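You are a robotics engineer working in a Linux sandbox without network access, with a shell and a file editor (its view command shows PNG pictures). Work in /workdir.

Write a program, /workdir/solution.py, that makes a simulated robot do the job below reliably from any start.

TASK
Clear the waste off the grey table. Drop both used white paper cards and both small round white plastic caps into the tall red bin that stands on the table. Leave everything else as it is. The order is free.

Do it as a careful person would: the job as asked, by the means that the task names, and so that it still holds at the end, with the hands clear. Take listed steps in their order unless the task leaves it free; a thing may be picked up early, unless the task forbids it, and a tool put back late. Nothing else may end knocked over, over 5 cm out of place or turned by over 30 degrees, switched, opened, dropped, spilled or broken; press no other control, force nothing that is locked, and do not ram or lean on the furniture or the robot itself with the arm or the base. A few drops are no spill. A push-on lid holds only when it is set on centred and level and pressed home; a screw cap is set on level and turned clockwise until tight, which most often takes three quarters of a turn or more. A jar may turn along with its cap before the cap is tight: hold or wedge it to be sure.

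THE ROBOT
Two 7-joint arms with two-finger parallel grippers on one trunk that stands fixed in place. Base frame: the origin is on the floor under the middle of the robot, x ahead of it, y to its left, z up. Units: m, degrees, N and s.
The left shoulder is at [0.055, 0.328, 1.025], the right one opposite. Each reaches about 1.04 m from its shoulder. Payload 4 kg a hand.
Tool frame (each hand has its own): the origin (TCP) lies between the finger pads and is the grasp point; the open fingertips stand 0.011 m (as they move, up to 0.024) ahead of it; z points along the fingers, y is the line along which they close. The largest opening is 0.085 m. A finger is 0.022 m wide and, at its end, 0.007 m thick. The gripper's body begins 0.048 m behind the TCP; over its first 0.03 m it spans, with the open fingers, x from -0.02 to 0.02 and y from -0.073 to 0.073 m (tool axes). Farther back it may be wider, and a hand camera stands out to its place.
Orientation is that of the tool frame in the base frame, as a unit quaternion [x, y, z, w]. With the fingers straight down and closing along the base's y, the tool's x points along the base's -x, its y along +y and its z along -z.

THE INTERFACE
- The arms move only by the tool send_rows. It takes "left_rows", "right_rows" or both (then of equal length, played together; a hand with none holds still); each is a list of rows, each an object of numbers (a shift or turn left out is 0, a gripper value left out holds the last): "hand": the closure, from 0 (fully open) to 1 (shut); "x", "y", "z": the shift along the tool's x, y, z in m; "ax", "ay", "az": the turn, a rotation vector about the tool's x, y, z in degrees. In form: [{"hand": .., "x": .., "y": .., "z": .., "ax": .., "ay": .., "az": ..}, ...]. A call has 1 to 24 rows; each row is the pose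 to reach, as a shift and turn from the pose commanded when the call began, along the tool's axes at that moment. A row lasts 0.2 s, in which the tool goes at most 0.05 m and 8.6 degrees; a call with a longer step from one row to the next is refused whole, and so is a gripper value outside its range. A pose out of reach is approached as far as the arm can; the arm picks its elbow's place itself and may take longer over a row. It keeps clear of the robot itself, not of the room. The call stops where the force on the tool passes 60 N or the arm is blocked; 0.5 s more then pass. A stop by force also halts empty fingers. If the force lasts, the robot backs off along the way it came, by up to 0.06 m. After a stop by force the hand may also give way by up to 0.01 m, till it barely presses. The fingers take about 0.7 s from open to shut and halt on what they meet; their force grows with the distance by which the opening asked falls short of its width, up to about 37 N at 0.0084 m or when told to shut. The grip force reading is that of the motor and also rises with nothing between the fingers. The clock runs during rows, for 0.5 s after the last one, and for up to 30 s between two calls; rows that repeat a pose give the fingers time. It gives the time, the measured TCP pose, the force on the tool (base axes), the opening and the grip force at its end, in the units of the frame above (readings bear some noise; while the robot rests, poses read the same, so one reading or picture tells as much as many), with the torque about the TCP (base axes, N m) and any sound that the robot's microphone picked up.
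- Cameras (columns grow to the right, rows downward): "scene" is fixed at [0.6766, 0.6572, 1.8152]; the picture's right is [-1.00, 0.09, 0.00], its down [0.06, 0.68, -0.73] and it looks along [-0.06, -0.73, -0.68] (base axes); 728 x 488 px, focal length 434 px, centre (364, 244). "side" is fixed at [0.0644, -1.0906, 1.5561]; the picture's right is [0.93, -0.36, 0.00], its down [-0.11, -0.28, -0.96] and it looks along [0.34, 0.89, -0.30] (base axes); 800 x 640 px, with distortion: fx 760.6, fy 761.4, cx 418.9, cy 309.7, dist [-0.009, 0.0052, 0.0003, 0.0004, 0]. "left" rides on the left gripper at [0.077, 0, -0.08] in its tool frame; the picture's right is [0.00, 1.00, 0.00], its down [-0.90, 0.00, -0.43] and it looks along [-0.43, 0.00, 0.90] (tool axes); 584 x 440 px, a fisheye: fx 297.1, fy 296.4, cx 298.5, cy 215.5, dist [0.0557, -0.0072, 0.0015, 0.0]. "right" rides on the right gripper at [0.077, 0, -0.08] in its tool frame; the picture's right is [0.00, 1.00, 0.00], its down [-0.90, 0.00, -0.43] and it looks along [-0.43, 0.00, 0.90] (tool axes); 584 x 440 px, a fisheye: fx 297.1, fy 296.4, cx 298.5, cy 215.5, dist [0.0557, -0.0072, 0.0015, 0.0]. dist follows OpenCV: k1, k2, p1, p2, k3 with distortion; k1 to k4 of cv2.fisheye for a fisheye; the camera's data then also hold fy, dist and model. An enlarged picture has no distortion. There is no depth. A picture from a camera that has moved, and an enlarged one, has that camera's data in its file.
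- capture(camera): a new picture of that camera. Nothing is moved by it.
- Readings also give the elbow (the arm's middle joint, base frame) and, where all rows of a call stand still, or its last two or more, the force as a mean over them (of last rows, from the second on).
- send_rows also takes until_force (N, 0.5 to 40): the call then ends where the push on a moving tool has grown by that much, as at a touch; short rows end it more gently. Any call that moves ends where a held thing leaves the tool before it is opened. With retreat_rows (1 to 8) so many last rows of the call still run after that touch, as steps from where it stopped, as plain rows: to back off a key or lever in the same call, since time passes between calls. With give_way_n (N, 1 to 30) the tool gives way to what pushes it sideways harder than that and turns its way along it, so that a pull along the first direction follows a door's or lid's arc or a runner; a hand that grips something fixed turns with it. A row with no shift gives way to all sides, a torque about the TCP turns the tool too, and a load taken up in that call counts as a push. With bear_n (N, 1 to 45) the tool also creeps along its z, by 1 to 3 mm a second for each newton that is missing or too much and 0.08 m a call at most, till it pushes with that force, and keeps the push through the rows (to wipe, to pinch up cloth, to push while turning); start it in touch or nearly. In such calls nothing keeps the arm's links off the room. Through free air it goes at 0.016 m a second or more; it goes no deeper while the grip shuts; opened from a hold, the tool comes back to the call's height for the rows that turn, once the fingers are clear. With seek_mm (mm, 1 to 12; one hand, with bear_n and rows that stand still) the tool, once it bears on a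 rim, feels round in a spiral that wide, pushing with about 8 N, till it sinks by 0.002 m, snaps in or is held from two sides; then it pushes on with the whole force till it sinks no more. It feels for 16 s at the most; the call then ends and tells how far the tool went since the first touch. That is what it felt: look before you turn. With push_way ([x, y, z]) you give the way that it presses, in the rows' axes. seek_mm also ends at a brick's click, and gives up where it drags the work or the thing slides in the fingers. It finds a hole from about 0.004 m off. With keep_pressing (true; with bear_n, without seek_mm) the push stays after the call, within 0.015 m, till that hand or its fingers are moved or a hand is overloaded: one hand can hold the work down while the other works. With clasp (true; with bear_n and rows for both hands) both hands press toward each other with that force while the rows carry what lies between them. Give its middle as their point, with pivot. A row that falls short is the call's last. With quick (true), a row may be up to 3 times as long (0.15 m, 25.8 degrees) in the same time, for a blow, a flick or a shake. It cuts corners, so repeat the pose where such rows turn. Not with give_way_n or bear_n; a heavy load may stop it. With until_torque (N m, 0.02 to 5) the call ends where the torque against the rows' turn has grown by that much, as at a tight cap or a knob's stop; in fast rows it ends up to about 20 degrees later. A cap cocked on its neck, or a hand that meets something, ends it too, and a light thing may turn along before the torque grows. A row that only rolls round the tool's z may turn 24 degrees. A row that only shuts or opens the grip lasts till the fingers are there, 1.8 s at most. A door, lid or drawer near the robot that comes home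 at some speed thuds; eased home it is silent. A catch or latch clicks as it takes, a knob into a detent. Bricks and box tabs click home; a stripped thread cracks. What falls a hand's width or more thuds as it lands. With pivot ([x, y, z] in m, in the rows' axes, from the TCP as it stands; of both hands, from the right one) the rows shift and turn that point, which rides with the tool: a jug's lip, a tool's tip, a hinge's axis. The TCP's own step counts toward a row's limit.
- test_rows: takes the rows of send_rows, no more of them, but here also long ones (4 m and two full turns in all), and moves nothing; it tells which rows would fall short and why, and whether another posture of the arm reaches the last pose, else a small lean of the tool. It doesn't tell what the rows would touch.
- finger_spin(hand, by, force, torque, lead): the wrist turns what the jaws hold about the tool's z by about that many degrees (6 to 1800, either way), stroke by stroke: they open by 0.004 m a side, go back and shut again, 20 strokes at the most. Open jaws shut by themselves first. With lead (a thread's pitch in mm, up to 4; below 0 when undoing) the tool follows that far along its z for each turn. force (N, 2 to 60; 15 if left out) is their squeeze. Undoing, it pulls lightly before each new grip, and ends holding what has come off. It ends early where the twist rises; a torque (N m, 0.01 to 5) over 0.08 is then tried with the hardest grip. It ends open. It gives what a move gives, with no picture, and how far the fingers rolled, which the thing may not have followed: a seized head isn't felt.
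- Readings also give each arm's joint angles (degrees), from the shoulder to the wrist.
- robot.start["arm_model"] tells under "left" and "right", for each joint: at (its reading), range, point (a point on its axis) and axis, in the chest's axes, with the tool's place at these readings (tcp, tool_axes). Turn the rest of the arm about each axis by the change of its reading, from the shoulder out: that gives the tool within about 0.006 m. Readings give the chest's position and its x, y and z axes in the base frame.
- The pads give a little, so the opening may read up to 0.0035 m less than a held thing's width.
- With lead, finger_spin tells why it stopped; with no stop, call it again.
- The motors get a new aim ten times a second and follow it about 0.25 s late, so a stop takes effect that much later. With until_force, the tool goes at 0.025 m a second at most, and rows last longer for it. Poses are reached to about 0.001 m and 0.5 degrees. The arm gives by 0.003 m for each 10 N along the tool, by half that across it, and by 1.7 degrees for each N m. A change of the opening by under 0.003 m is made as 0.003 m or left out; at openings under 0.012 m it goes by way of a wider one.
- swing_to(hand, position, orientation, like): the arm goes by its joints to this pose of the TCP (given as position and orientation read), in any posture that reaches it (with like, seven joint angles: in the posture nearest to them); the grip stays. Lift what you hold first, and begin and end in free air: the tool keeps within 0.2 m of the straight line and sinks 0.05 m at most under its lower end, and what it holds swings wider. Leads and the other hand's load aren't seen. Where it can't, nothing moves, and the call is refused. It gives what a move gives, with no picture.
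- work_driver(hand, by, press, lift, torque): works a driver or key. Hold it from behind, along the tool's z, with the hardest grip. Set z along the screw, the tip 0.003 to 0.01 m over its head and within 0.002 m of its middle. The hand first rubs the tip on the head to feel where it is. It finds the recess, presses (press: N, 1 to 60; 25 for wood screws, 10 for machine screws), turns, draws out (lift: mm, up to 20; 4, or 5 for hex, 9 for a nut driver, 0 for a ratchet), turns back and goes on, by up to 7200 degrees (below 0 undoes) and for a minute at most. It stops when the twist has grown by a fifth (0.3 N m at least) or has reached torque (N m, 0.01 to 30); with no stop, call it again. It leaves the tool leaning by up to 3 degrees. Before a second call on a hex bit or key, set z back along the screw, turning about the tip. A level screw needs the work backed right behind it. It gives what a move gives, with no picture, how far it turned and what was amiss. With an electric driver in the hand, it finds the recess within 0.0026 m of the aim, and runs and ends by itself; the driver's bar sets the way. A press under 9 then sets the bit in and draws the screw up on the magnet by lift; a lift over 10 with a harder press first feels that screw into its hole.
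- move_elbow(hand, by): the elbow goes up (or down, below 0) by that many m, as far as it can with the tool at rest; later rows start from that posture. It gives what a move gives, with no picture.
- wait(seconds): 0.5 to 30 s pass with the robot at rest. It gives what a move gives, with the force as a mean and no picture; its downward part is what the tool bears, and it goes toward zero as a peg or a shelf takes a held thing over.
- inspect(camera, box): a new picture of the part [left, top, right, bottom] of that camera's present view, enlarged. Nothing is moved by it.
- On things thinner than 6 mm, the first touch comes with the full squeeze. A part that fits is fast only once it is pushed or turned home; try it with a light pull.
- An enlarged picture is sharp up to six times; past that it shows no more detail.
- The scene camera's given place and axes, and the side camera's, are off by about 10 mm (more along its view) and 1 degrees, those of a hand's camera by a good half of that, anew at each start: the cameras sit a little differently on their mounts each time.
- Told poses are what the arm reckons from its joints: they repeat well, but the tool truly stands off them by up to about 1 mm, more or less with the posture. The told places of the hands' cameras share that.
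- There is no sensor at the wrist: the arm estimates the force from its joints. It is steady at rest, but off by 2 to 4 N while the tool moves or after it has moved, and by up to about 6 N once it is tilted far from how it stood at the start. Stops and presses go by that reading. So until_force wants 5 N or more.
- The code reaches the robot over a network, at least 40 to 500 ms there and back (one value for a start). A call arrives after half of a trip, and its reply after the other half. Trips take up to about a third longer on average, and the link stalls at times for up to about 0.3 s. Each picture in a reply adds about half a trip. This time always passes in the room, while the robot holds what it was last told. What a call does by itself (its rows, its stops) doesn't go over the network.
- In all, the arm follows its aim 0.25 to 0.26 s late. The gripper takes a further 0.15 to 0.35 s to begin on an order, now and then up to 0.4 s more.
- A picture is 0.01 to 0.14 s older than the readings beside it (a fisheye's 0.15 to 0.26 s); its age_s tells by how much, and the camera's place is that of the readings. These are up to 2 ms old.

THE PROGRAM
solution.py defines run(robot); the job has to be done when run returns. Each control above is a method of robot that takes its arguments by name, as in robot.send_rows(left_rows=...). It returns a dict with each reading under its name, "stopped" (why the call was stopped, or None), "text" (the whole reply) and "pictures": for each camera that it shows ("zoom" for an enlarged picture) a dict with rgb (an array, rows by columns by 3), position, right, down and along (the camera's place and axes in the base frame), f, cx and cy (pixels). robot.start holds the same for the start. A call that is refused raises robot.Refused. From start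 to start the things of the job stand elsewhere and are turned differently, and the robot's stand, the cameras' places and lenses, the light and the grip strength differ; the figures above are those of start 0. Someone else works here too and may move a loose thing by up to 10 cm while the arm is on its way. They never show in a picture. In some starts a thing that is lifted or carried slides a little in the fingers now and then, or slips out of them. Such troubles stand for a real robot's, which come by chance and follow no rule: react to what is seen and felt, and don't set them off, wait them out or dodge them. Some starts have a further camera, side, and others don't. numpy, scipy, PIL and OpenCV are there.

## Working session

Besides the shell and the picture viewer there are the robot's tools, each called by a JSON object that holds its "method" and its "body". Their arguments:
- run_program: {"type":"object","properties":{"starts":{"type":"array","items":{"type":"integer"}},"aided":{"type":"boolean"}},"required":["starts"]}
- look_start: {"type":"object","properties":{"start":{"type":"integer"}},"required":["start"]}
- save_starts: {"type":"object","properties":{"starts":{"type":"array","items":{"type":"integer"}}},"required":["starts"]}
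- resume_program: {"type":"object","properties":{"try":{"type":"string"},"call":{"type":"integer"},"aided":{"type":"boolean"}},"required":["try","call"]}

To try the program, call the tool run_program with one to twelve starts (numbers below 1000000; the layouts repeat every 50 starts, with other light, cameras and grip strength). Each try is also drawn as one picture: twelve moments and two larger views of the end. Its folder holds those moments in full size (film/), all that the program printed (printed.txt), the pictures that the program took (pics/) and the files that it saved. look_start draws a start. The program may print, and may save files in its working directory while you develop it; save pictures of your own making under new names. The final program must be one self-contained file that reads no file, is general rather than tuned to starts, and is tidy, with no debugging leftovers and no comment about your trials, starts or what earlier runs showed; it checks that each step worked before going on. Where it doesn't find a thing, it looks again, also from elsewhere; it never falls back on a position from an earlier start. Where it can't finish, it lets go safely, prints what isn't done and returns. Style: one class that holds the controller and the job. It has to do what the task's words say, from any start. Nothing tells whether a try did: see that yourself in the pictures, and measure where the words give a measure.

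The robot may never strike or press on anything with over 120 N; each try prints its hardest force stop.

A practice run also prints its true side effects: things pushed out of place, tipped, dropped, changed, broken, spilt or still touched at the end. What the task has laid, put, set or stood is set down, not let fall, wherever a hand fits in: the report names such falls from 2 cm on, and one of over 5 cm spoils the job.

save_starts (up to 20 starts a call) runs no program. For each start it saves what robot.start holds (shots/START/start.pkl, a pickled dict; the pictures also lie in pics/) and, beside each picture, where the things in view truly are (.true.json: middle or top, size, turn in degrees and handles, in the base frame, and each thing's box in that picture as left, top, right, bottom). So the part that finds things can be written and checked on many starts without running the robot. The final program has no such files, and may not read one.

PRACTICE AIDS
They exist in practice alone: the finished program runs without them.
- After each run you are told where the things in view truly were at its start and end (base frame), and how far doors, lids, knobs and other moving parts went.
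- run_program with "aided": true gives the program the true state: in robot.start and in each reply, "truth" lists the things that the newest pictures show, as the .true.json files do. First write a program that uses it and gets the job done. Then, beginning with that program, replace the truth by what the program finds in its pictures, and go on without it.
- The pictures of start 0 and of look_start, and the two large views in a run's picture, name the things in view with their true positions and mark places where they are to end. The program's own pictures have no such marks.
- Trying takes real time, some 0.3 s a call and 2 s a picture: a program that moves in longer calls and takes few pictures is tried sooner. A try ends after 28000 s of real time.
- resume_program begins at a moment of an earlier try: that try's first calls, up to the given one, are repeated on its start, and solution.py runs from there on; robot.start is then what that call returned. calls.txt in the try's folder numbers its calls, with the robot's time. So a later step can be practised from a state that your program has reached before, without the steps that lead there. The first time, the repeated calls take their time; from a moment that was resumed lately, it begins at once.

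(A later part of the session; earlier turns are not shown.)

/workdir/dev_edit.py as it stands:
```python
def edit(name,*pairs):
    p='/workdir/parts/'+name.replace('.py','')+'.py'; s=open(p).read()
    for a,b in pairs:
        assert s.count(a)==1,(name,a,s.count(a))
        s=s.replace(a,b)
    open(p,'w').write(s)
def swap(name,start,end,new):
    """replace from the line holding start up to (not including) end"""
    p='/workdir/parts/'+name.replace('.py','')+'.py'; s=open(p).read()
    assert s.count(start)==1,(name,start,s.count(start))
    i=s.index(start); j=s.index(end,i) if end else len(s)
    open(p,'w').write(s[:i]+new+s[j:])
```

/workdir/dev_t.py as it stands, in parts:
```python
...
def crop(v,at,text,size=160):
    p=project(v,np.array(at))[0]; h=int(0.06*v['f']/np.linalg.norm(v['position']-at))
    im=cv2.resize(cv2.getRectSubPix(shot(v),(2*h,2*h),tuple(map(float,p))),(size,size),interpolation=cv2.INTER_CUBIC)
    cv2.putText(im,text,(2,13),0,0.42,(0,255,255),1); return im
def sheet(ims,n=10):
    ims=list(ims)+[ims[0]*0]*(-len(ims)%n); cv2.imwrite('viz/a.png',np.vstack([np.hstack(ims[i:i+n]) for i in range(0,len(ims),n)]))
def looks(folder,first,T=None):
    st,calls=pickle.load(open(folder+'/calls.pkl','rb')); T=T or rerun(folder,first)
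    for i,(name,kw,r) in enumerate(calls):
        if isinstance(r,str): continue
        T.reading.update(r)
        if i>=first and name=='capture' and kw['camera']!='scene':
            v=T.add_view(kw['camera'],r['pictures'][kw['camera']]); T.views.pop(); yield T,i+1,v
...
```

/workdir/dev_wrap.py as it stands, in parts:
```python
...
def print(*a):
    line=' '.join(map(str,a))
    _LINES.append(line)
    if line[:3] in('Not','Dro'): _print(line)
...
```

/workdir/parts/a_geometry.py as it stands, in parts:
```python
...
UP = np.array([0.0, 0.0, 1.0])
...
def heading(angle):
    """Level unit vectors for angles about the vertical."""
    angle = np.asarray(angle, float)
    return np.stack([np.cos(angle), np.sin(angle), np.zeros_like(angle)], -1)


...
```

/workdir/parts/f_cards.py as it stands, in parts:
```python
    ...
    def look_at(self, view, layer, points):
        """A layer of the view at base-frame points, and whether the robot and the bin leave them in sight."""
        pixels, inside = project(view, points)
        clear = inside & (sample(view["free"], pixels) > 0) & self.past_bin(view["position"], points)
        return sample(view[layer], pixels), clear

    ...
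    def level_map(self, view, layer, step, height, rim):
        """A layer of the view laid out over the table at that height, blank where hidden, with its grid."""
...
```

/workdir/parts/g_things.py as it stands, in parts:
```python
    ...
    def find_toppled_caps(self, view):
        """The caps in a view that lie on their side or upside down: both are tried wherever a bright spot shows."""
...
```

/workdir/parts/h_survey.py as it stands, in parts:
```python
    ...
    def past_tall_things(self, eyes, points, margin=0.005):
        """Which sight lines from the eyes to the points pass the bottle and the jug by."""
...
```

```bash
cd /workdir && cat parts/k_carry.py parts/l_job.py && cat dev_all.py dev_run.py && cat build.sh final.sh
```

```text
    # ------------------------------------------------------------------ carrying to the bin

    def load_place(self, hand, q):
        """Where the middle of the load is, for rows of joint angles."""
        axes, origins = self.chain(hand, q)
        return origins[:, 7] + axes[:, 7] @ np.mean(self.loads[hand], 0)[:3]

    def fall_risk(self, places):
        """How bad a slip would be at these places: a load should stay above bare table or the bin."""
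        below = places - self.on_table(places)[..., 2:] * UP
        risk = 3 * np.clip((0.1 - self.on_table(places)[..., 0]) / 0.1, 0, 2) ** 2
        for centre, _, radii in self.tall_things:
            risk += 2 * np.clip((max(radii) + 0.06 - np.linalg.norm(below - centre, axis=-1)) / 0.04, 0, 1)
        if self.low_things is not None:
            risk += np.clip(1 - self.low_things.query(below, distance_upper_bound=0.06)[0] / 0.06, 0, 1)
        return risk

    def drop_ways(self, hand):
        """Ranked ways to lower the load into the bin's mouth, the fingers closing about level, with their paths."""
        toward = self.bin["foot"] - self.arms[hand]["points"][1]
        toward = np.arctan2(toward[1], toward[0])
        way, pitch, roll, short, rise = product(
            toward + np.radians([-40, -20, 0, 20, 40]), np.radians([5, 15, 27, 40]),
            np.radians([-35, 0, 35, 145, 180, 215]), (0.0, 0.035, 0.06), (0.0, 0.035, 0.07))
        z = heading(way) * np.cos(pitch)[:, None] - UP * np.sin(pitch)[:, None]
        frames = tool_frame(z, UP) @ turn_about(2, roll)
        load = self.bin["foot"] + UP * (BIN_HEIGHT + rise[:, None]) - short[:, None] * heading(toward)
        low = load - frames @ np.mean(self.loads[hand], 0)[:3]
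        path = np.stack([low + (np.ptp(self.loads[hand], 0)[:3].max() / 2 + 0.075 - rise[:, None]) * UP, low], 1)
        cost = 0.15 * (1 - np.cos(roll)) + 0.3 * np.abs(np.sin(roll)) + 8 * short + 8 * rise - 0.5 * pitch
        need = [0.04, 0.04, 0.022, 0.025]
        return self.rank(hand, path, np.repeat(frames[:, None], 2, 1), 0.06, need, cost), path, frames

    def carry_route(self, hand, ways, care, count=2000):
        """Waypoints that take the load up beside the bin and over to the start of one of the ways, and that way."""
        start, draw = self.joints(hand), self.random.uniform
        costs, goals = np.array([way[0] for way in ways]), np.array([way[2] for way in ways])
        order = np.argsort(costs + 0.6 * joint_distance(goals, start))
        pick = order[(draw(0, 1, count) ** 3 * len(order)).astype(int)]
        begin, end = self.load_place(hand, start), self.load_place(hand, goals[pick])
        low = begin + draw((-0.2, -0.2, 0.0), (0.2, 0.2, 0.25), (count, 3)) @ self.table["axes"].T
        high = low + draw(-0.08, 0.08, (count, 3))
        high[:, 2] = end[:, 2] + draw(0, 0.15, count)
        t = np.array([0.12, 0.33, 0.55, 0.76])[:, None, None]
        places = (1 - t) ** 3 * begin + 3 * t * (1 - t) * ((1 - t) * low + t * high) + t ** 3 * end
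        q = start + t ** draw(0.5, 2.2, (count, 1)) * (goals[pick] - start)
        q = (q + np.sin(np.pi * t) * self.random.normal(size=(count, 7)) * draw(0, 0.5, (count, 1))).reshape(-1, 7)
        for _ in range(3):
            offset = self.chain(hand, q)[1][:, 7] - self.load_place(hand, q)
            q = self.converge(hand, q, places.reshape(-1, 3) + offset, rounds=2)[0]
        paths = np.stack([np.tile(start, (count, 1)), *q.reshape(-1, count, 7), goals[pick]], 1)
        dense = np.stack([(paths[:, :-1] + paths[:, 1:]) / 2, paths[:, 1:]], 2)
        load = self.load_place(hand, dense.reshape(-1, 7)).reshape(count, -1, 3)
        total = (costs[pick] + 0.6 * joint_distance(paths[:, :-1], paths[:, 1:]).sum(1)
                 + 2 * np.linalg.norm(np.diff(load, axis=1), axis=2).sum(1) + 2 * self.fall_risk(load).mean(1))
        good = (self.limit_room(hand, paths[:, 1:]) > 0.07).all(1) & (paths[:, 1:, 3] > 0.2).all(1)
        order = np.flatnonzero(good)[np.argsort(total[good])]
        best = self.first_clear(hand, paths[order], start[None], care)
        return (None, None) if best is None else (list(paths[order[best], 1:]), ways[pick[order[best]]][1])

    def holding(self, hand):
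        return self.reading[hand + "_opening"] > 0.001

    def carry(self, hand):
        """Carries the load into the bin's mouth; False if it is lost on the way or there is no way."""
        self.avoid()
        for care in (1.0, 1.0, 0.6, 0.6, 0.6):
            ways, path, frames = self.drop_ways(hand)
            if not ways or not self.holding(hand):
                break
            waypoints, chosen = self.carry_route(hand, ways, care)
            if waypoints is None:
                chosen = self.approach(hand, ways) if care < 1 else None
            elif not all(self.swing(hand, q) and self.holding(hand) and not self.bin_moved() for q in waypoints):
                chosen = None
            if chosen is not None and self.holding(hand):
                hover, low = path[chosen]
                self.glide(hand, low, frames[chosen], until_force=8)
                if np.linalg.norm(self.pose(hand)[0] - low) < 0.03 and not self.bin_moved():
                    return True
                self.glide(hand, hover, frames[chosen])
        return False

    def bin_load(self, hand):
        """Drops the load into the bin; False if it slipped out before it was above the mouth, or is still held."""
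        if self.carry(hand):
            for opening in (0.06, 0.06, 0.085):
                if self.holding(hand):
                    self.set_opening(hand, opening)
                    self.call("wait", seconds=0.7)
                    self.set_opening(hand, 0.0)
            self.glide(hand, self.pose(hand)[0] + 0.06 * UP)
        offset = (self.load_place(hand, self.joints(hand))[0] - self.bin["foot"]) @ turn_about(2, self.bin["yaw"])
        return not self.holding(hand) and np.abs(offset[:2]).max() < BIN_HALF_TOP - 0.05

    def lower(self, hand):
        """Lowers the hand straight down for as long as the arm keeps clear of everything."""
        for _ in range(20):
            position, frame = self.pose(hand)
            q, there = self.converge(hand, self.joints(hand), position - 0.02 * UP, frame)
            clear = there[0] and (self.clearances(hand, q, 0.06) > 0.005).all()
            if not clear or self.glide(hand, position - 0.02 * UP, until_force=8):
                return

    def put_back(self, hand):
        """Sets a load that has no way to the bin down where it was taken, or else as low as the hand gets."""
        posture, grasp, frame, opening, retreat = self.way_back
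        if any(self.travel(hand, posture) for _ in range(3)):
            self.glide(hand, grasp, frame, speed=0.025, until_force=8)
        else:
            *retreat, frame = self.pose(hand)
            self.lower(hand)
        self.set_opening(hand, opening)
        for position in retreat:
            self.glide(hand, position, frame)

    # ------------------------------------------------------------------ the job

    def use(self, hand):
        """Goes on with this hand, the other one drawn back."""
        if hand != self.hand:
            self.rest(self.hand)
        self.hand = hand

    def next_piece(self):
        """The hand and the piece to go on with, or None: caps before cards, near before far, the right hand first."""
        options = [(hand, thing) for thing in self.waste() for hand in self.arms
                   if thing.get("tries", 0) < MOST_TRIES and hand not in thing.get("barred", ())]
        return min(options, default=None, key=lambda option: (
            option[0] != "right", option[1].get("tries", 0), option[1]["kind"] != "cap",
            self.on_table(option[1]["at"])[0]))

    def bin_piece(self, hand, thing):
        """Has one go at a piece; gives the place round which to look for it if that fails."""
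        place = thing["at"]
        self.use(hand)
        self.bin_moved()
        taken = (self.take_cap if thing["kind"] == "cap" else self.take_card)(hand, thing)
        if taken is None:
            thing["barred"] = (*thing.get("barred", ()), hand)
        elif not taken:
            thing.update(tries=thing.get("tries", 0) + 1, belief=min(thing["belief"], 0.4))
        elif self.bin_load(hand):
            self.binned[thing["kind"]] += 1
            for other in self.things:
                other["barred"] = ()
        elif self.holding(hand):
            self.put_back(hand)
            self.things.append(dict(thing, barred=(*thing.get("barred", ()), hand)))
        else:
            place = self.load_place(hand, self.joints(hand))[0]
        self.loads[hand] = []
        return place

    def look_over(self):
        """Looks over the whole table once more, and with the other hand too if a piece stays missing."""
        for hand in sorted(self.arms, key=lambda hand: hand != self.hand):
            self.use(hand)
            self.search(hand, self.bin["foot"] - 0.15 * self.table["axes"][:, 0], 3, 10)
            if not self.missing():
                return

    def clear_table(self):
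        """Bins piece after piece, looks for any that goes missing, and ends with a look over the table."""
        place, worth_seeking = self.bin["foot"], True
        for _ in range(MOST_ROUNDS):
            if self.missing() and worth_seeking:
                self.search(self.hand, place, 1, 8)
                worth_seeking = not self.missing()
            if not self.next_piece():
                self.look_over()
                worth_seeking = True
            if not self.next_piece():
                return
            place = self.bin_piece(*self.next_piece())

    def do_job(self):
        """Surveys the table, clears it, draws the hands back and tells what was and wasn't done."""
        if not self.first_look():
            print("Not done: the red bin was not found, so nothing was touched.")
            return
        self.rest("left")
        self.survey("right")
        self.feel_table("right")
        self.clear_table()
        self.rest(self.hand)
        for kind, count in self.binned.items():
            left = sum(thing["kind"] == kind for thing in self.waste())
            if left:
                print(f"Not done: {left} {kind}(s) still on the table could not be taken.")
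            if count + left < PIECES:
                print(f"Not done: {PIECES - count - left} {kind}(s) could not be found on the table.")
        print(f"Dropped into the bin: {self.binned['card']} cards and {self.binned['cap']} caps.")
from dev_montage import *
import types,time,glob
np.set_printoptions(precision=4,suppress=True,linewidth=170)
exec(''.join(open(f).read() for f in sorted(glob.glob('/workdir/parts/*.py'))))
def begin(s,cams=None):
    st,th=load(s);T=TableClearer(types.SimpleNamespace(start=st))
    for c,p in st['pictures'].items():
        if cams is None or c in cams: T.add_view(c,p)
    return T,th
def get(th,n): return [t for t in th if t['name']==n]
def true_table(th):
    b=get(th,'bottle cap')
    if not b: return np.radians(-45),0.5,-0.80
    yaw=np.radians(b[0]['yaw']+90);bc=np.array(b[0]['centre'])@turn_about(2,yaw)
    return yaw,bc[0]-0.32,bc[1]-0.50
def replay(folder,upto=None):
    """controller with all views of a recorded run"""
    st,calls=pickle.load(open(folder+'/calls.pkl','rb'))
    T=TableClearer(types.SimpleNamespace(start=st))
    th={}
    for t in st.get('truth',[]): th[(t['name'],tuple(t['centre']))]=t
    T.first_look()
    for n,kw,r in calls[:upto]:
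        if isinstance(r,str): continue
        T.reading.update(r)
        if n=='capture':
            T.add_view(kw['camera'],r['pictures'][kw['camera']])
            for t in r.get('truth',[]): th[(t['name'],tuple(t['centre']))]=t
    return T,list(th.values())
def shot(v,gain=True):
    im=v['rgb'][:,:,::-1].astype(float)
    if gain: im=im*min(2.0,120/np.median(im))
    return np.ascontiguousarray(np.clip(im,0,255).astype(np.uint8))
def cached(folder):
    """replayed controller with refitted room, kept on disk"""
    import os
    f=folder+'/T.pkl'
    if not os.path.exists(f):
        T,th=replay(folder); T.update_room(); T.update_room()
        d=dict(T.__dict__); d['robot']=types.SimpleNamespace(start=T.robot.start); pickle.dump((d,th),open(f,'wb'))
    d,th=pickle.load(open(f,'rb')); T=TableClearer(d['robot']); T.__dict__.update(d)
    return T,th
def world(s):
    """controller with a true world"""
    st,th=load(s);T=TableClearer(types.SimpleNamespace(start=st)); yaw,e,r=true_table(th); A=turn_about(2,yaw)
    T.table={'axes':A,'origin':A@np.array([e,0,0.84]),'ends':np.array([r,r+1.2])}
    bn=get(th,'scrap bin')[0];T.bin={'foot':np.array(bn['centre'][:2]+[0.84]),'yaw':np.radians(bn['yaw'])}
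    bottle=T.from_table([0.32,r+0.5,0]); way=heading(yaw+np.radians(20)); jug=T.from_table([0.15,r+0.37,0])-0.012*way
    T.tall_things=[(bottle,*BOTTLE_SHAPE),(jug,*JUG_SHAPE)]
    ways=heading(yaw+np.radians([10,15,20,25,30]))
    pts=[jug+o*ways+z*UP for o,z in [(JUG_HANDLE+0.003,z) for z in np.arange(0.035,0.13,0.015)]+[(0.075,0.127),(-0.07,0.142)]]
    for t in get(th,'rubber stamp')+get(th,'ink pad'):
        x,y,z=product(*[np.linspace(-.5,.5,7)*k for k in t['size']]); pts.append(np.array(t['centre'])+np.column_stack([x,y,z])@turn_about(2,np.radians(t['yaw'])).T)
    T.fixed_points=np.vstack(pts); T.surveyed=True
    T.things=[{'kind':k,'axis':UP,'at':np.array(t['centre'][:2]+[0.84+(k=='card')*.0015]),'yaw':np.radians(t['yaw']),'belief':2} for t in th for k in('cap','card') if t['name'] in('blanking '+k,'route '+k)]
    T.avoid()
    T.reading['left_joint angles']=REST; T.add_view("right",st["pictures"]["right"]); T.add_view("left",st["pictures"]["left"])
    return T,th
REST=[-135.3,-16.7,-45.2,95.5,-11.8,96.1,-90.1]
class Stop(Exception): pass
class Tape:
    """plays a recorded run's replies back, whatever is asked"""
    class Refused(Exception): pass
    def __init__(s,folder,upto):
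        s.start,s.calls=pickle.load(open(folder+'/calls.pkl','rb')); s.i=0; s.upto=upto
    def __getattr__(s,name):
        def f(**kw):
            if s.i>=min(s.upto,len(s.calls)): raise Stop()
            n,k,r=s.calls[s.i]; s.i+=1
            if n!=name: raise Stop('diverged at %d: %s vs %s'%(s.i,n,name))
            if isinstance(r,str): raise Tape.Refused(r)
            return r
        return f
def rerun(folder,upto):
    """the run's own controller as it was just before call upto+1, moved into the present class"""
    ns={}; src=open(folder+'/solution.py').read().split('# ---- development wrapper')[0]; exec(src,ns)
    O=ns['TableClearer'](Tape(folder,upto))
    try: O.do_job()
    except Stop as e:
        if e.args: print(e)
    T=TableClearer(types.SimpleNamespace(start=O.robot.start)); T.__dict__.update({k:v for k,v in O.__dict__.items() if k!='robot'})
    return T
def plot(T,extra=()):
    """top view of the obstacle map"""
    im=np.full((700,1400,3),255,np.uint8); px=lambda p:[(int(700-1000*(q[1]-np.mean(T.table['ends']))),int(650-1000*q[0])) for q in T.on_table(np.reshape(p,(-1,3)))]
    a,b=px(T.from_table([[0,T.table['ends'][0],0],[0.6,T.table['ends'][1],0]])); cv2.rectangle(im,a,b,(0,0,0))
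    for p,z in zip(px(T.fixed_points),T.fixed_points[:,2]): cv2.circle(im,p,2,(int(np.clip(255-3000*(z-0.84),0,255)),0,int(np.clip(3000*(z-0.84),0,255))),-1)
    for c,h,r in T.tall_things: cv2.circle(im,px(c)[0],int(1000*max(r)),(0,150,0),2)
    for h in (0.15,0.122): cv2.polylines(im,[np.array(px(T.bin['foot']+np.array([[h,h,0],[h,-h,0],[-h,-h,0],[-h,h,0]])@turn_about(2,T.bin['yaw']).T))],True,(0,0,255),2)
    for t in T.things:
        if t['kind']=='cap': cv2.circle(im,px(t['at'])[0],22,(200,100,0),2)
        else: cv2.polylines(im,[np.array(px(t['at']+np.array([[1,1,0],[1,-1,0],[-1,-1,0],[-1,1,0]])*[*CARD_HALF,0]@turn_about(2,t['yaw']).T))],True,(200,100,0),2)
    cv2.imwrite('viz/a.png',cv2.resize(im,None,fx=0.75,fy=0.75,interpolation=cv2.INTER_AREA))
def surveyed(folder):
    d=pickle.load(open(folder+'/S.pkl','rb')); T=TableClearer(d['robot']); T.__dict__.update(d); return T
_trace(TableClearer,[n for n in 'survey feel_table take_cap take_card drag_card seen_again bin_load search rest bin_shift'.split() if hasattr(TableClearer,n)])
def run(robot):
    robot=_Log(robot)
    try: TableClearer(robot).do_job()
    finally: robot.save()
#!/bin/bash
# build.sh [exp file]: development build
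cd /workdir; cat parts/*.py dev_wrap.py ${1:-dev_run.py} > solution.py; python3 -c "import ast;ast.parse(open('/workdir/solution.py').read())"
#!/bin/sh
cd /workdir; cat parts/*.py > solution.py; printf '\n\ndef run(robot):\n    TableClearer(robot).do_job()\n' >> solution.py
```

```bash
cd /workdir && cat parts/a_geometry.py && sed -n 1,95p parts/e_seeing.py
```

```text
"""Clears two paper cards and two plastic caps off a table into the tall red bin on it.

The table is surveyed with a hand camera and every move is planned against what was seen.
A cap is pinched from above.  A card is drawn part way over the table's edge and then taken by
its faces.  Each piece is looked at again before it is touched, one that is moved or slips is
sought and taken anew, and a last look over the table checks that no waste is left on it.
"""
import cv2
import numpy as np
from scipy import ndimage, optimize
from scipy.spatial import cKDTree
from scipy.spatial.transform import Rotation

UP = np.array([0.0, 0.0, 1.0])

# How many cards there are to clear away, and how many caps.
PIECES = 2
# How often one piece is tried at the most, and how many goes there are in all.
MOST_TRIES, MOST_ROUNDS = 5, 30

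# Sizes of the things, in m.
CARD_HALF = np.array([0.0635, 0.038])
CARD_THICKNESS = 0.0015
TABLE_LENGTH, TABLE_DEPTH = 1.2, 0.6
CAP_RADIUS, CAP_RIM, CAP_HEIGHT = 0.022, 0.018, 0.02
BIN_HEIGHT, BIN_HALF_TOP, BIN_HALF_FOOT, BIN_CORNER = 0.42, 0.15, 0.122, 0.025
BOTTLE_RADIUS, BOTTLE_HEIGHT = 0.034, 0.191
JUG_RADIUS, JUG_FOOT, JUG_HEIGHT, JUG_HANDLE = 0.06, 0.048, 0.145, 0.09
# Outlines of the round things: heights, and the radius at each.
BOTTLE_SHAPE = ((0.0, 0.13, 0.168, BOTTLE_HEIGHT), (BOTTLE_RADIUS, BOTTLE_RADIUS, 0.018, 0.018))
JUG_SHAPE = ((0.0, JUG_HEIGHT), (JUG_FOOT, JUG_RADIUS))

# Grips across a cap, a roomy and a tight one: the opening, and the gap kept to other things.
CAP_GRIPS = ((0.066, 0.015), (0.056, 0.008))
# The gap kept to other things while a cap is drawn out of a tight spot.
SHIFT_GAP = 0.004
# A card is pinched with the fingers this far open, their tips this far outside the table's edge.
PINCH_OPENING, EDGE_GAP = 0.035, 0.007
# How far the shut fingers give under a light press.
PRESS_GIVE = 0.001

# Gaps kept while travelling: hand to table, fingers to table, arm to things, arm to robot.
TRAVEL_GAPS = np.array([0.04, 0.035, 0.04, 0.025])
JOINT_WEIGHTS = np.array([1.0, 1.0, 0.8, 0.8, 0.5, 0.5, 0.25])

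# The arm as balls: link, centre in the frame of the link's joint (arm stretched upward, y toward
# the robot's outer side), radius.
ARM_BALLS = [
    (0, 0, -0.005, 0.05, 0.05), (0, 0, -0.025, 0.128, 0.052),
    (1, 0, 0.025, 0.0, 0.052), (1, 0, 0.03, 0.06, 0.043), (1, 0, 0.022, 0.12, 0.045), (1, 0, 0.008, 0.18, 0.048),
    (2, 0, 0.0, 0.02, 0.048), (2, 0, 0.012, 0.08, 0.046), (2, 0, 0.02, 0.14, 0.043), (2, 0, 0.02, 0.21, 0.052),
    (3, 0, -0.025, 0.0, 0.052), (3, 0, -0.03, 0.06, 0.041), (3, 0, -0.022, 0.12, 0.039), (3, 0, -0.008, 0.18, 0.04),
    (4, 0, 0.0, 0.02, 0.04), (4, 0, 0.018, 0.06, 0.04), (4, 0, 0.028, 0.106, 0.042),
    (5, 0, -0.028, 0.0, 0.042), (5, 0, -0.018, 0.045, 0.04), (5, 0, 0.0, 0.085, 0.04),
]
# The hand without its fingers, in the tool frame: centre, radius.
HAND_BALLS = [
    (0, 0, -0.185, 0.041), (0, 0, -0.148, 0.041), (0, 0, -0.112, 0.041), (0, -0.014, -0.078, 0.028),
    (0, 0.014, -0.078, 0.028),
    (-0.04, 0, -0.135, 0.021), (-0.04, 0, -0.105, 0.021), (0.058, 0, -0.105, 0.016), (0.083, 0, -0.092, 0.021),
    (0.062, -0.03, -0.147, 0.022), (0.062, 0, -0.147, 0.024), (0.062, 0.03, -0.147, 0.022),
]


def unit(v):
    v = np.asarray(v, float)
    return v / np.linalg.norm(v, axis=-1, keepdims=True)


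def wrap(angle, period=2 * np.pi):
    return (angle + period / 2) % period - period / 2


def heading(angle):
    """Level unit vectors for angles about the vertical."""
    angle = np.asarray(angle, float)
    return np.stack([np.cos(angle), np.sin(angle), np.zeros_like(angle)], -1)


def turn_about(axis, angle):
    """Rotation matrices about a coordinate axis (0, 1 or 2), for an array of angles."""
    angle = np.asarray(angle, float)
    i, j = (axis + 1) % 3, (axis + 2) % 3
    m = np.zeros(angle.shape + (3, 3))
    m[..., axis, axis] = 1
    m[..., i, i] = m[..., j, j] = np.cos(angle)
    m[..., j, i] = np.sin(angle)
    m[..., i, j] = -m[..., j, i]
    return m


def tool_frame(z, x):
    """Tool axes, as columns, with the fingers along z and the camera's side as near x as can be."""
    z, x = np.broadcast_arrays(unit(z), np.asarray(x, float))
    y = unit(np.cross(z, x))
    return np.stack([np.cross(y, z), y, z], -1)


def filled_in(positions, frames, step):
    """Tool paths (path, pose) with poses put in between, so that the hand goes at most a step from one to the next."""
    marks = np.stack([positions, positions + 0.1 * frames[..., 0], positions - 0.1 * frames[..., 2]])
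    counts = (np.linalg.norm(np.diff(marks, axis=2), axis=-1).max((0, 1), initial=0) // step).astype(int) + 1
    places = np.concatenate([i + np.arange(n) / n for i, n in enumerate(counts)] + [[len(counts)]])
    blend = np.maximum(1 - np.abs(places[:, None] - np.arange(len(counts) + 1)), 0)
    return blend @ positions, tool_frame(blend @ frames[..., 2], blend @ frames[..., 0])


def product(*lists):
    """All combinations of the lists' values, one flat array for each list."""
    return [g.ravel() for g in np.meshgrid(*lists, indexing="ij")]


def joint_distance(a, b):
    return np.linalg.norm((a - b) * JOINT_WEIGHTS, axis=-1)


def finger_reach(opening):
    """How far the fingertips stand ahead of the TCP."""
    return 0.0246 - 0.0133 * (opening / 0.085) ** 3


def finger_balls(opening):
    """The fingers and their linkage as balls in the tool frame: centre, radius."""
    tip, half = finger_reach(opening), opening / 2
    knuckle = 0.045 + 0.012 * opening / 0.085
    balls = []
    for side in (-1, 1):
        for x in (-0.006, 0.006):
            balls += [(x, side * (half + 0.0035), tip - back, 0.0055) for back in (0.0055, 0.016)]
        balls += [(0, side * (half + 0.007), tip - 0.03, 0.013), (0, side * (half + 0.014), tip - 0.048, 0.018),
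                  (0, side * (half + 0.014 + knuckle) / 2, -0.052, 0.02), (0, side * knuckle, -0.078, 0.02)]
    return balls


def box_distance(points, low, high):
    d = np.maximum(np.asarray(low) - points, points - np.asarray(high))
    return np.linalg.norm(np.maximum(d, 0), axis=-1) + np.minimum(d.max(-1), 0)


def segment_distance(points, a, b):
    a, b = np.asarray(a, float), np.asarray(b, float)
    share = np.clip((points - a) @ (b - a) / max((b - a) @ (b - a), 1e-12), 0, 1)
    return np.linalg.norm(points - a - share[..., None] * (b - a), axis=-1)


def unblocked(directions, centres, radii):
    """Which sight lines from the origin miss all the balls, other than those right at the origin."""
    span = np.linalg.norm(centres, axis=1)
    apart = span > 0.05
    return (directions @ unit(centres[apart]).T < np.sqrt(np.maximum(1 - (radii / span)[apart] ** 2, 0))).all(-1)


def card_border(long_count, short_count):
    """Points along a card's four sides, in its own frame, and the sides' outward directions."""
    points, normals = [], []
    for axis, count in ((1, long_count), (0, short_count)):
        for sign in (1, -1):
            normal = sign * np.eye(3)[axis]
            for share in (np.arange(count) + 0.5) / count * 1.8 - 0.9:
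                points.append(normal * CARD_HALF[axis] + np.eye(3)[1 - axis] * share * CARD_HALF[1 - axis])
                normals.append(normal)
    return np.array(points), np.array(normals)


def project(picture, points):
    """Pixels (column, row) of base-frame points, and whether they fall inside the picture."""
    d = np.asarray(points, float) - picture["position"]
    x, y, z = d @ picture["right"], d @ picture["down"], d @ picture["along"]
    k = picture.get("dist")
    if picture.get("model") == "fisheye":
        r = np.maximum(np.hypot(x, y), 1e-9)
        t = np.arctan2(r, z)
        t2 = t * t
        scale = t * (1 + t2 * (k[0] + t2 * (k[1] + t2 * (k[2] + t2 * k[3])))) / r
        x, y, ahead = x * scale, y * scale, t < 1.02
    else:
        ahead = z > 0.02
        x, y = x / np.maximum(z, 0.02), y / np.maximum(z, 0.02)
        if k is not None:
            r2 = np.minimum(x * x + y * y, 2.0)
            scale = 1 + r2 * (k[0] + r2 * (k[1] + r2 * k[4]))
            x, y = (x * scale + 2 * k[2] * x * y + k[3] * (r2 + 2 * x * x),
                    y * scale + 2 * k[3] * x * y + k[2] * (r2 + 2 * y * y))
    u, v = picture["cx"] + picture["f"] * x, picture["cy"] + picture.get("fy", picture["f"]) * y
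    rows, columns = picture["rgb"].shape[:2]
    return np.stack([u, v], -1), ahead & (u >= 1) & (u <= columns - 2) & (v >= 1) & (v <= rows - 2)


def rays(picture, pixels):
    """Unit directions in the base frame through pixels (column, row)."""
    pixels = np.asarray(pixels, float)
    x = (pixels[..., 0] - picture["cx"]) / picture["f"]
    y = (pixels[..., 1] - picture["cy"]) / picture.get("fy", picture["f"])
    k, z = picture.get("dist"), np.ones_like(x)
    if picture.get("model") == "fisheye":
        r = np.maximum(np.hypot(x, y), 1e-9)
        t = r
        for _ in range(6):
            t2 = t * t
            t = r / (1 + t2 * (k[0] + t2 * (k[1] + t2 * (k[2] + t2 * k[3]))))
        x, y, z = x * np.sin(t) / r, y * np.sin(t) / r, np.cos(t)
    elif k is not None:
        r2 = x * x + y * y
        scale = 1 + r2 * (k[0] + r2 * (k[1] + r2 * k[4]))
        x, y = x / scale, y / scale
    return unit(x[..., None] * picture["right"] + y[..., None] * picture["down"] + z[..., None] * picture["along"])


def on_level(picture, pixels, height):
    """Where the rays through pixels meet the level plane at that height."""
    d = rays(picture, pixels)
    return picture["position"] + d * ((height - picture["position"][2]) / np.minimum(d[..., 2], -1e-3))[..., None]


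def sample(image, pixels):
    """Bilinear samples of an image at an array of pixels (column, row)."""
    flat = np.asarray(pixels, np.float32).reshape(-1, 2)
    padded = np.pad(flat, ((0, 512 - len(flat) % 512), (0, 0))).reshape(-1, 512, 2)
    values = cv2.remap(image, padded, None, cv2.INTER_LINEAR, borderMode=cv2.BORDER_REPLICATE)
    return values.reshape((-1,) + image.shape[2:])[:len(flat)].reshape(np.shape(pixels)[:-1] + image.shape[2:])


    # ------------------------------------------------------------------ pictures

    def add_view(self, camera, picture):
        """Keeps a picture, with the mask of what the robot's own arms leave free of it."""
        view = dict(picture, camera=camera, told={k: picture[k] for k in ("position", "right", "down", "along")})
        view["tool"] = self.pose(camera) if camera in self.arms else None
        self.remount(view)
        view["free"] = self.free_mask(view, {h: (self.joints(h), self.reading[h + "_opening"]) for h in self.arms})
        view["log"] = np.log(cv2.GaussianBlur(picture["rgb"].astype(np.float32), (0, 0), 0.7) + 8)
        view["red"] = self.red_mask(view)
        view["outline"] = self.bin_outline(view)
        view["edges"] = self.edge_pixels(view)
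        view["white"] = white = view["log"].min(-1)
        blank = np.ones(white.shape, np.uint8)
        blank[tuple(view["edges"][0].astype(int).T[::-1])] = 0
        view["off edge"] = cv2.distanceTransform(blank, cv2.DIST_L2, 3)
        self.views.append(view)
        return view

    def remount(self, view, correction=None):
        """Corrects a hand camera's told place by a shift and a turn in the tool's axes."""
        if view["tool"] is not None:
            correction = self.mounts[view["camera"]] if correction is None else correction
            axes = view["tool"][1]
            turn = Rotation.from_rotvec(axes @ correction[3:]).as_matrix()
            view.update({k: turn @ unit(view["told"][k]) for k in ("right", "down", "along")},
                        position=view["told"]["position"] + axes @ correction[:3])

    def free_mask(self, view, postures):
        """The pixels of a view in which neither an arm nor the robot's stand may show."""
        rows, columns = view["rgb"].shape[:2]
        directions = rays(view, np.stack(np.meshgrid(np.arange(2, columns, 4), np.arange(2, rows, 4)), -1))
        free = directions @ view["along"] > np.cos(1.0)
        for hand, (q, opening) in postures.items():
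            centres, radii, _ = self.balls(hand, q, opening)
            foot = np.linspace([*self.arms[hand]["points"][0, :2], 0.76], self.arms[hand]["points"][0], 4)
            radii = np.append(radii, [0.05] * 4) + (0.004 if view["tool"] is not None else 0.02)
            free &= unblocked(directions, np.vstack([centres[0], foot]) - view["position"], radii)
        if view["tool"] is not None:
            free[-len(free) // 12:] = False
        down = np.minimum(directions[..., 2:], -1e-3)
        low = view["position"] + directions * (0.72 - view["position"][2]) / down
        free &= (np.abs(low[..., 0] - 0.03) > 0.16) | (np.abs(low[..., 1]) > 0.49)
        return cv2.resize(free.astype(np.uint8), (columns, rows), interpolation=cv2.INTER_NEAREST)

    @staticmethod
    def red_mask(view):
        log = view["log"]
        red = (log[..., 0] - np.maximum(log[..., 1], log[..., 2]) > 0.5) & (view["rgb"][..., 0] > 20)
        return cv2.morphologyEx(red.astype(np.uint8), cv2.MORPH_OPEN, np.ones((3, 3), np.uint8))

    @staticmethod
    def edge_pixels(view):
        """Pixels on edges of brightness or tint, however faint, with a one-pixel step along each edge."""
        log = view["log"]
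        layers = (cv2.GaussianBlur(log.mean(-1), (0, 0), 0.8), cv2.GaussianBlur(log[..., 1] - log[..., 0], (0, 0), 1.8))
        slopes = np.array([[cv2.Sobel(layer, cv2.CV_32F, 1 - d, d) for d in (0, 1)] for layer in layers])
        size = np.hypot(slopes[:, 0], slopes[:, 1])
        grain = np.median(size.reshape(2, -1), axis=1)[:, None, None, None]
        slopes = slopes / grain
        dx, dy = np.where(size[0] / grain[0, 0] > 0.8 * size[1] / grain[1, 0], slopes[0], slopes[1])
        edges = cv2.Canny(*(np.clip(100 * d, -32000, 32000).astype(np.int16) for d in (dx, dy)), 200, 330,
                          L2gradient=True)
        kernel = np.ones((7, 7), np.uint8)
        v, u = np.nonzero((edges > 0) & (cv2.erode(view["free"], kernel) > cv2.dilate(view["red"], kernel)))
        xx, xy, yy = (cv2.GaussianBlur(m, (0, 0), 1.5)[v, u] for m in (dx * dx, dx * dy, dy * dy))
        across = 0.5 * np.arctan2(2 * xy, xx - yy)
        return np.column_stack([u, v]).astype(float), np.column_stack([-np.sin(across), np.cos(across)])

    @staticmethod
    def edges_on_level(view, height):
        """A view's edges as if they lay at that height: places, directions and lengths."""
        pixels, steps = view["edges"]
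        steep = rays(view, pixels)[:, 2] < -0.25
        places = on_level(view, pixels[steep], height)
        along = on_level(view, pixels[steep] + steps[steep], height) - places
        return places, unit(along), np.linalg.norm(along, axis=1)

    # ------------------------------------------------------------------ the table

    def line_votes(self, views, angle, offsets):
        """Length of edge seen along each of the lines that lie at these offsets in the direction of the angle."""
        normal, step, total = heading(angle), offsets[1] - offsets[0], np.zeros(len(offsets))
        for view in views:
            places, along, lengths = view["on level"]
            fits = np.abs(along @ normal) < 0.12
            votes = np.histogram(places[fits] @ normal, np.append(offsets, offsets[-1] + step) - step / 2,
                                 weights=np.minimum(lengths[fits], 0.003))[0]
            sharp = ndimage.uniform_filter1d(votes, 3) * 3
            ridge = np.maximum(sharp - ndimage.uniform_filter1d(sharp, 21), 0)
            slack = 0.025 if view["tool"] is None else 0.5 * self.aim_doubt[view["camera"]]
            widened = ndimage.maximum_filter1d(ridge, 2 * int(slack / step) + 1)
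            total += (0.3 if view["tool"] is None else 1.0) * (widened + ridge) / 2
        return total
```

```bash
cd /workdir && cat dev_wrap.py && sed -n 95,215p parts/e_seeing.py | grep -n "def look_at" -A32; grep -n "def level_map" -A16 parts/*.py; cat > dev_j.py <<'EOF'
from dev_t import *
for folder,at,first in (('runs/033_start127',[0.753,-0.361,0.85],61),('runs/033_start128',[0.719,-0.141,0.86],54)):
    out=[]
    for T,i,v in looks(folder,first):
        if np.linalg.norm(v['position']-at)<0.62 and T.look_at(v,'white',np.array([at]))[1][0]:
            step,pad=0.003,10
            white, grid = T.level_map(v, "white", step, 0.028, 0.0)
            rows, columns = white.shape
            spot, around = cv2.blur(white, (3, 3)), np.pad(white, pad, constant_values=np.nan)
            score = np.mean([np.nan_to_num(np.clip((spot - around[i:i + rows, j:j + columns]) / 0.15, 0, 1))
                         for i, j, _ in np.round(pad * heading(np.arange(12) * np.pi / 6)).astype(int) + pad], 0)
            score = cv2.GaussianBlur(score, (0, 0), 2)
            near=np.linalg.norm(grid[...,:2]-at[:2],axis=-1)<0.02
            p=grid[near][score[near].argmax()]
            out.append('%d: s%.2f nan%.1f tall%d fix%.0f'%(i,score[near].max(),np.isnan(white[near]).mean(),T.past_tall_things(v['position'],p[None],-0.005)[0],1000*cKDTree(T.fixed_points).query(p)[0]))
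    print(' | '.join(out))
EOF
python dev_j.py
```

```text
# ---- development wrapper: logs calls, keeps pictures
import pickle as _pk, time as _time
_LINES=[]
def _say(line,loud=False):
    _LINES.append(line)
    if loud: _print(line[:200])
_print=print
def print(*a):
    line=' '.join(map(str,a))
    _LINES.append(line)
    if line[:3] in('Not','Dro'): _print(line)
class _Log:
    def __init__(s,robot):
        s.r=robot; s.start=robot.start; s.Refused=robot.Refused; s.calls=[]
    def __getattr__(s,name):
        def f(**kw):
            try: rep=getattr(s.r,name)(**kw)
            except s.Refused as e:
                _say('  [%d %s] REFUSED %s'%(len(s.calls)+1,name,str(e)[:100]),True); s.calls.append((name,kw,'refused:'+str(e))); raise
            s.calls.append((name,kw,rep))
            h=kw.get('hand') or ('left' if 'left_rows' in kw else 'right')
            if h+'_position' in rep:
                stop=rep.get('stopped') or ''; op=rep[h+'_opening']
                loud=bool(rep.get('heard')) and not 0.05<op<0.065 or bool(stop) and 'as much as was asked' not in stop and not('left the tool' in stop and op>0.035 and rep[h+'_position'][2]<0.93)
                _say('  [%d %s] t=%.0f p=%s F=%s op=%.4f %s %s'%(len(s.calls),name,rep['time'],np.round(rep[h+'_position'],3).tolist(),rep[h+'_contact_force'],op,rep.get('heard') or '',stop[:90]),loud)
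            return rep
        return f
    def save(s): _pk.dump((s.start,s.calls),open('calls.pkl','wb')); open('trace.txt','w').write('\n'.join(_LINES)+'\n')
def _trace(cls,names):
    for n in names:
        def wrapit(f,n=n):
            def g(self,*a,**k):
                t=_time.process_time(); r=f(self,*a,**k)
                d=[np.round(x['at'][:2],3).tolist() for x in a if isinstance(x,dict) and 'at' in x]
                extra=''; things=[(x['kind'],x['at'][:2].round(3).tolist(),round(float(x['belief']),1)) for x in self.things]
                if n=='search': extra=str(things)
                if n in('survey','feel_table'):
                    extra='z=%.4f yaw=%.2f u0=%.4f bin=%s %.1f tall=%s mount=%s\n     things=%s'%(self.table['origin'][2],np.degrees(self.table_yaw()),self.table['origin']@self.table['axes'][:,0],self.bin['foot'][:2].round(3),np.degrees(self.bin['yaw']),[c[0][:2].round(3).tolist() for c in self.tall_things],self.mounts['right'].round(4),things)
                _say('%s call=%d t=%.0f cpu=%.1f %s -> %s %s'%(n,len(self.robot.calls),self.reading['time'],_time.process_time()-t,d or '',r,extra),n in('search','bin_shift') or n in('take_cap','take_card','bin_load') and not r)
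                return r
            return g
        setattr(cls,n,wrapit(getattr(cls,n)))
parts/f_cards.py:28:    def level_map(self, view, layer, step, height, rim):
parts/f_cards.py-29-        """A layer of the view laid out over the table at that height, blank where hidden, with its grid."""
parts/f_cards.py-30-        def laid_out(grid):
parts/f_cards.py-31-            values, clear = self.look_at(view, layer, grid)
parts/f_cards.py-32-            return np.where(clear & (unit(grid - view["position"])[..., 2] < -0.25), values, np.nan), grid
parts/f_cards.py-33-
parts/f_cards.py-34-        coarse, grid = laid_out(self.table_grid(8 * step, height, rim))
parts/f_cards.py-35-        rows, columns = (8 * np.flatnonzero(ndimage.binary_dilation(np.isfinite(coarse).any(axis))) for axis in (1, 0))
parts/f_cards.py-36-        if not len(rows):
parts/f_cards.py-37-            return coarse, grid
parts/f_cards.py-38-        return laid_out(self.table_grid(step, height, rim)[rows[0]:rows[-1] + 8, columns[0]:columns[-1] + 8])
parts/f_cards.py-39-
parts/f_cards.py-40-    def find_cards(self, view, height=0.0):
parts/f_cards.py-41-        """The cards in a view: bright rectangles of a card's size on the table's level."""
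parts/f_cards.py-42-        step, pad = 0.003, 28
parts/f_cards.py-43-        white, grid = self.level_map(view, "white", step, height + CARD_THICKNESS, 0.1)
parts/f_cards.py-44-        closed = cv2.morphologyEx(np.nan_to_num(white), cv2.MORPH_CLOSE, np.ones((4, 4), np.uint8))
65: s0.96 nan0.0 tall1 fix84 | 70: s0.00 nan0.1 tall1 fix74 | 74: s0.97 nan0.0 tall1 fix86 | 85: s0.00 nan0.0 tall1 fix74 | 221: s0.97 nan0.0 tall1 fix86 | 229: s0.97 nan0.0 tall1 fix89 | 233: s0.00 nan0.0 tall1 fix74 | 237: s0.00 nan0.0 tall1 fix74 | 246: s0.00 nan0.0 tall1 fix74 | 263: s0.00 nan0.0 tall1 fix74 | 277: s0.97 nan0.0 tall1 fix87 | 290: s0.87 nan0.0 tall1 fix87 | 293: s0.00 nan0.0 tall1 fix74 | 302: s0.00 nan0.0 tall1 fix74
58: s0.92 nan0.0 tall1 fix251 | 62: s0.92 nan0.0 tall1 fix251 | 68: s0.00 nan0.0 tall1 fix244 | 72: s0.00 nan0.0 tall1 fix244 | 91: s0.00 nan0.0 tall1 fix244 | 97: s0.04 nan0.0 tall1 fix234 | 100: s0.00 nan0.0 tall1 fix244 | 213: s0.85 nan0.0 tall1 fix243 | 217: s0.20 nan0.0 tall1 fix234 | 220: s0.60 nan0.0 tall1 fix256 | 225: s0.00 nan0.0 tall1 fix244 | 229: s0.93 nan0.0 tall1 fix251 | 233: s0.90 nan0.0 tall1 fix246 | 239: s0.00 nan0.0 tall1 fix244 | 244: s0.92 nan0.0 tall1 fix251 | 250: s0.93 nan0.0 tall1 fix249 | 257: s0.00 nan0.5 tall1 fix234 | 264: s0.00 nan0.0 tall1 fix244 | 279: s0.00 nan0.0 tall1 fix269 | 283: s0.92 nan0.0 tall1 fix251 | 288: s0.80 nan0.0 tall1 fix249 | 299: s0.00 nan0.0 tall1 fix244 | 305: s0.00 nan0.0 tall1 fix244 | 309: s0.93 nan0.0 tall1 fix249 | 313: s0.94 nan0.0 tall1 fix249 | 317: s0.00 nan0.0 tall1 fix244 | 323: s0.00 nan0.0 tall1 fix244 | 327: s0.00 nan0.0 tall1 fix269 | 331: s0.01 nan0.0 tall1 fix269 | 335: s0.87 nan0.0 tall1 fix254 | 351: s0.00 nan0.0 tall1 fix244 | 361: s0.87 nan0.0 tall1 fix249 | 365: s0.43 nan0.5 tall1 fix242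 | 371: s0.87 nan0.0 tall1 fix246 | 377: s0.00 nan0.0 tall1 fix244 | 380: s0.00 nan0.0 tall1 fix244 | 385: s0.01 nan0.0 tall1 fix234 | 391: s0.92 nan0.0 tall1 fix249 | 395: s0.89 nan0.0 tall1 fix254 | 399: s0.00 nan0.1 tall1 fix244 | 425: s0.77 nan0.0 tall1 fix246 | 429: s0.00 nan0.0 tall1 fix244 | 432: s0.84 nan0.0 tall1 fix251 | 440: s0.00 nan0.0 tall1 fix244 | 443: s0.86 nan0.0 tall1 fix254 | 468: s0.65 nan0.1 tall1 fix249 | 472: s0.00 nan0.0 tall1 fix244
```

```bash
cd /workdir && grep -n "cv2.blur\|uniform_filter\|boxFilter" parts/*.py | cut -c1-170; python - <<'EOF'
from dev_edit import *
edit('g_things',("spot, around = cv2.blur(white, (3, 3)), np.pad","spot, around = cv2.GaussianBlur(white, (3, 3), 0), np.pad"))
EOF
python dev_t.py
```

```text
parts/e_seeing.py:90:            sharp = ndimage.uniform_filter1d(votes, 3) * 3
parts/e_seeing.py:91:            ridge = np.maximum(sharp - ndimage.uniform_filter1d(sharp, 21), 0)
parts/e_seeing.py:140:        redness = cv2.blur(view["log"][..., 0] - view["log"][..., 1:].max(-1), (3, 3))
parts/f_cards.py:46:        white = np.pad(cv2.blur(closed, (2, 2)) + 0 * white, pad, constant_values=np.nan)
parts/f_cards.py:56:        best, cards = cv2.blur(scores.max(0), (3, 3)), []
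parts/f_cards.py:63:            yaw = yaws[ndimage.uniform_filter1d(around, 3, mode="wrap").argmax()] + self.table_yaw()
parts/g_things.py:61:        spot, around = cv2.blur(white, (3, 3)), np.pad(white, pad, constant_values=np.nan)
parts/g_things.py:125:            sectors += np.clip(9 * ndimage.uniform_filter(votes, (1, 3, 3)) / (0.25 * radius), 0, 1)
parts/g_things.py:134:            disc, wide = (cv2.blur(red.astype(np.float32), (size, size)) for size in (9, 23))
parts/g_things.py:162:        share = ndimage.uniform_filter1d((hits.sum(0) + 1.5) / (looks.sum(0) + 3), 3, mode="wrap")
65:1.00/4mm/F 70:1.00/3mm/F 74:1.00/2mm/F 85:1.00/3mm/F 221:1.00/4mm/F 229:1.00/2mm/F 233:0.78/3mm/F 237:1.00/2mm/F 246:1.00/2mm/F 263:1.00/2mm/F 277:1.00/2mm/F 290:1.00/5mm/F 293:1.00/4mm/F 302:1.00/4mm/F
36 119 [(65, [0.9, -0.22], np.float64(0.82)), (74, [0.82, -0.58], np.float64(0.81)), (77, [0.91, -0.24], np.float64(0.84)), (85, [0.82, -0.58], np.float64(0.94)), (85, [0.8, -0.69], np.float64(0.84)), (85, [0.89, -0.59], np.float64(0.82)), (85, [0.84, -0.72], np.float64(0.83)), (97, [0.91, -0.24], np.float64(0.86)), (97, [0.82, -0.58], np.float64(0.82)), (133, [0.53, 0.09], np.float64(0.94)), (138, [0.55, -0.11], np.float64(0.81)), (221, [0.81, -0.56], np.float64(0.88)), (221, [0.81, -0.68], np.float64(1.0)), (221, [0.8, -0.35], np.float64(0.96)), (225, [0.8, -0.64], np.float64(0.89)), (229, [0.47, -0.44], np.float64(0.81)), (233, [0.82, -0.56], np.float64(0.83)), (233, [0.9, -0.79], np.float64(0.9)), (233, [0.72, -0.79], np.float64(1.0)), (233, [0.9, -0.74], np.float64(0.96)), (246, [0.82, -0.58], np.float64(0.93)), (246, [0.8, -0.69], np.float64(0.82)), (263, [0.68, -0.79], np.float64(0.83)), (270, [0.72, -0.61], np.float64(0.81)), (270, [0.8, -0.38], np.float64(0.96))]
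58:1.00/6mm/76 62:1.00/2mm/86 68:1.00/2mm/86 72:0.99/3mm/117 91:0.95/6mm/78 97:1.00/4mm/86 100:1.00/3mm/88 213:1.00/3mm/81 217:1.00/3mm/88 220:1.00/1mm/85 225:1.00/1mm/87 229:1.00/3mm/87 233:1.00/3mm/82 239:1.00/2mm/89 244:1.00/3mm/86 250:1.00/4mm/90 257:- 264:1.00/5mm/77 279:1.00/4mm/79 283:1.00/3mm/86 288:0.98/4mm/77 299:0.99/6mm/103 305:1.00/4mm/89 309:1.00/3mm/90 313:1.00/4mm/89 317:0.94/6mm/86 323:1.00/2mm/92 327:1.00/4mm/86 331:0.99/5mm/90 335:0.97/6mm/73 351:0.95/21mm/F 361:1.00/4mm/83 365:- 371:1.00/3mm/78 377:1.00/3mm/84 380:0.99/3mm/81 385:1.00/4mm/86 391:1.00/3mm/87 395:0.97/5mm/81 399:0.96/2mm/124 425:1.00/4mm/84 429:1.00/3mm/87 432:1.00/2mm/91 440:0.98/4mm/109 443:0.97/3mm/111 468:1.00/1mm/79 472:1.00/4mm/92
76 272 [(58, [0.6, 0.14], np.float64(0.86)), (58, [0.66, 0.07], np.float64(0.82)), (81, [0.82, -0.58], np.float64(0.82)), (87, [0.82, -0.58], np.float64(0.92)), (91, [0.6, -0.66], np.float64(0.9)), (91, [0.76, -0.77], np.float64(0.89)), (130, [0.58, 0.06], np.float64(0.82)), (213, [0.85, -0.51], np.float64(0.86)), (213, [0.77, -0.36], np.float64(0.95)), (213, [0.81, -0.65], np.float64(0.82)), (217, [0.61, -0.75], np.float64(1.0)), (217, [0.59, -0.65], np.float64(0.83)), (217, [0.58, -0.77], np.float64(0.99)), (217, [0.64, -0.73], np.float64(1.0)), (217, [0.81, -0.55], np.float64(0.83)), (217, [0.81, -0.67], np.float64(0.9)), (217, [0.84, -0.75], np.float64(0.85)), (220, [0.8, -0.39], np.float64(0.89)), (225, [0.75, -0.32], np.float64(0.85)), (225, [0.88, -0.35], np.float64(0.81)), (239, [0.78, -0.36], np.float64(0.96)), (244, [0.82, -0.56], np.float64(0.84)), (244, [0.92, -0.76], np.float64(0.86)), (250, [0.81, -0.56], np.float64(0.86)), (268, [0.6, -0.67], np.float64(0.89))]
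```

```bash
cd /workdir && cat > dev_j.py <<'EOF'
from dev_t import *
ims=[];good=[]
for folder,at,first in (('runs/033_start127',[0.753,-0.361,0.85],61),('runs/033_start128',[0.719,-0.141,0.86],54)):
    for T,i,v in looks(folder,first):
        for s in T.find_toppled_caps(v):
            if s['match']<0.93: continue
            near=np.linalg.norm(s['at'][:2]-at[:2])<0.03
            im=crop(v,s['at']+0.02*UP,'%d %.2f e%.2f c%.1f %s'%(i,s['match'],s['even'],s['con'],'F' if s['axis'][2] else 'S'),140)
            (good if near else ims).append(im)
print(len(ims),len(good))
sheet(good[::3]+[good[0]*0]*(-len(good[::3])%10)+ims[:60])
EOF
python dev_j.py
```

```text
31 59
```

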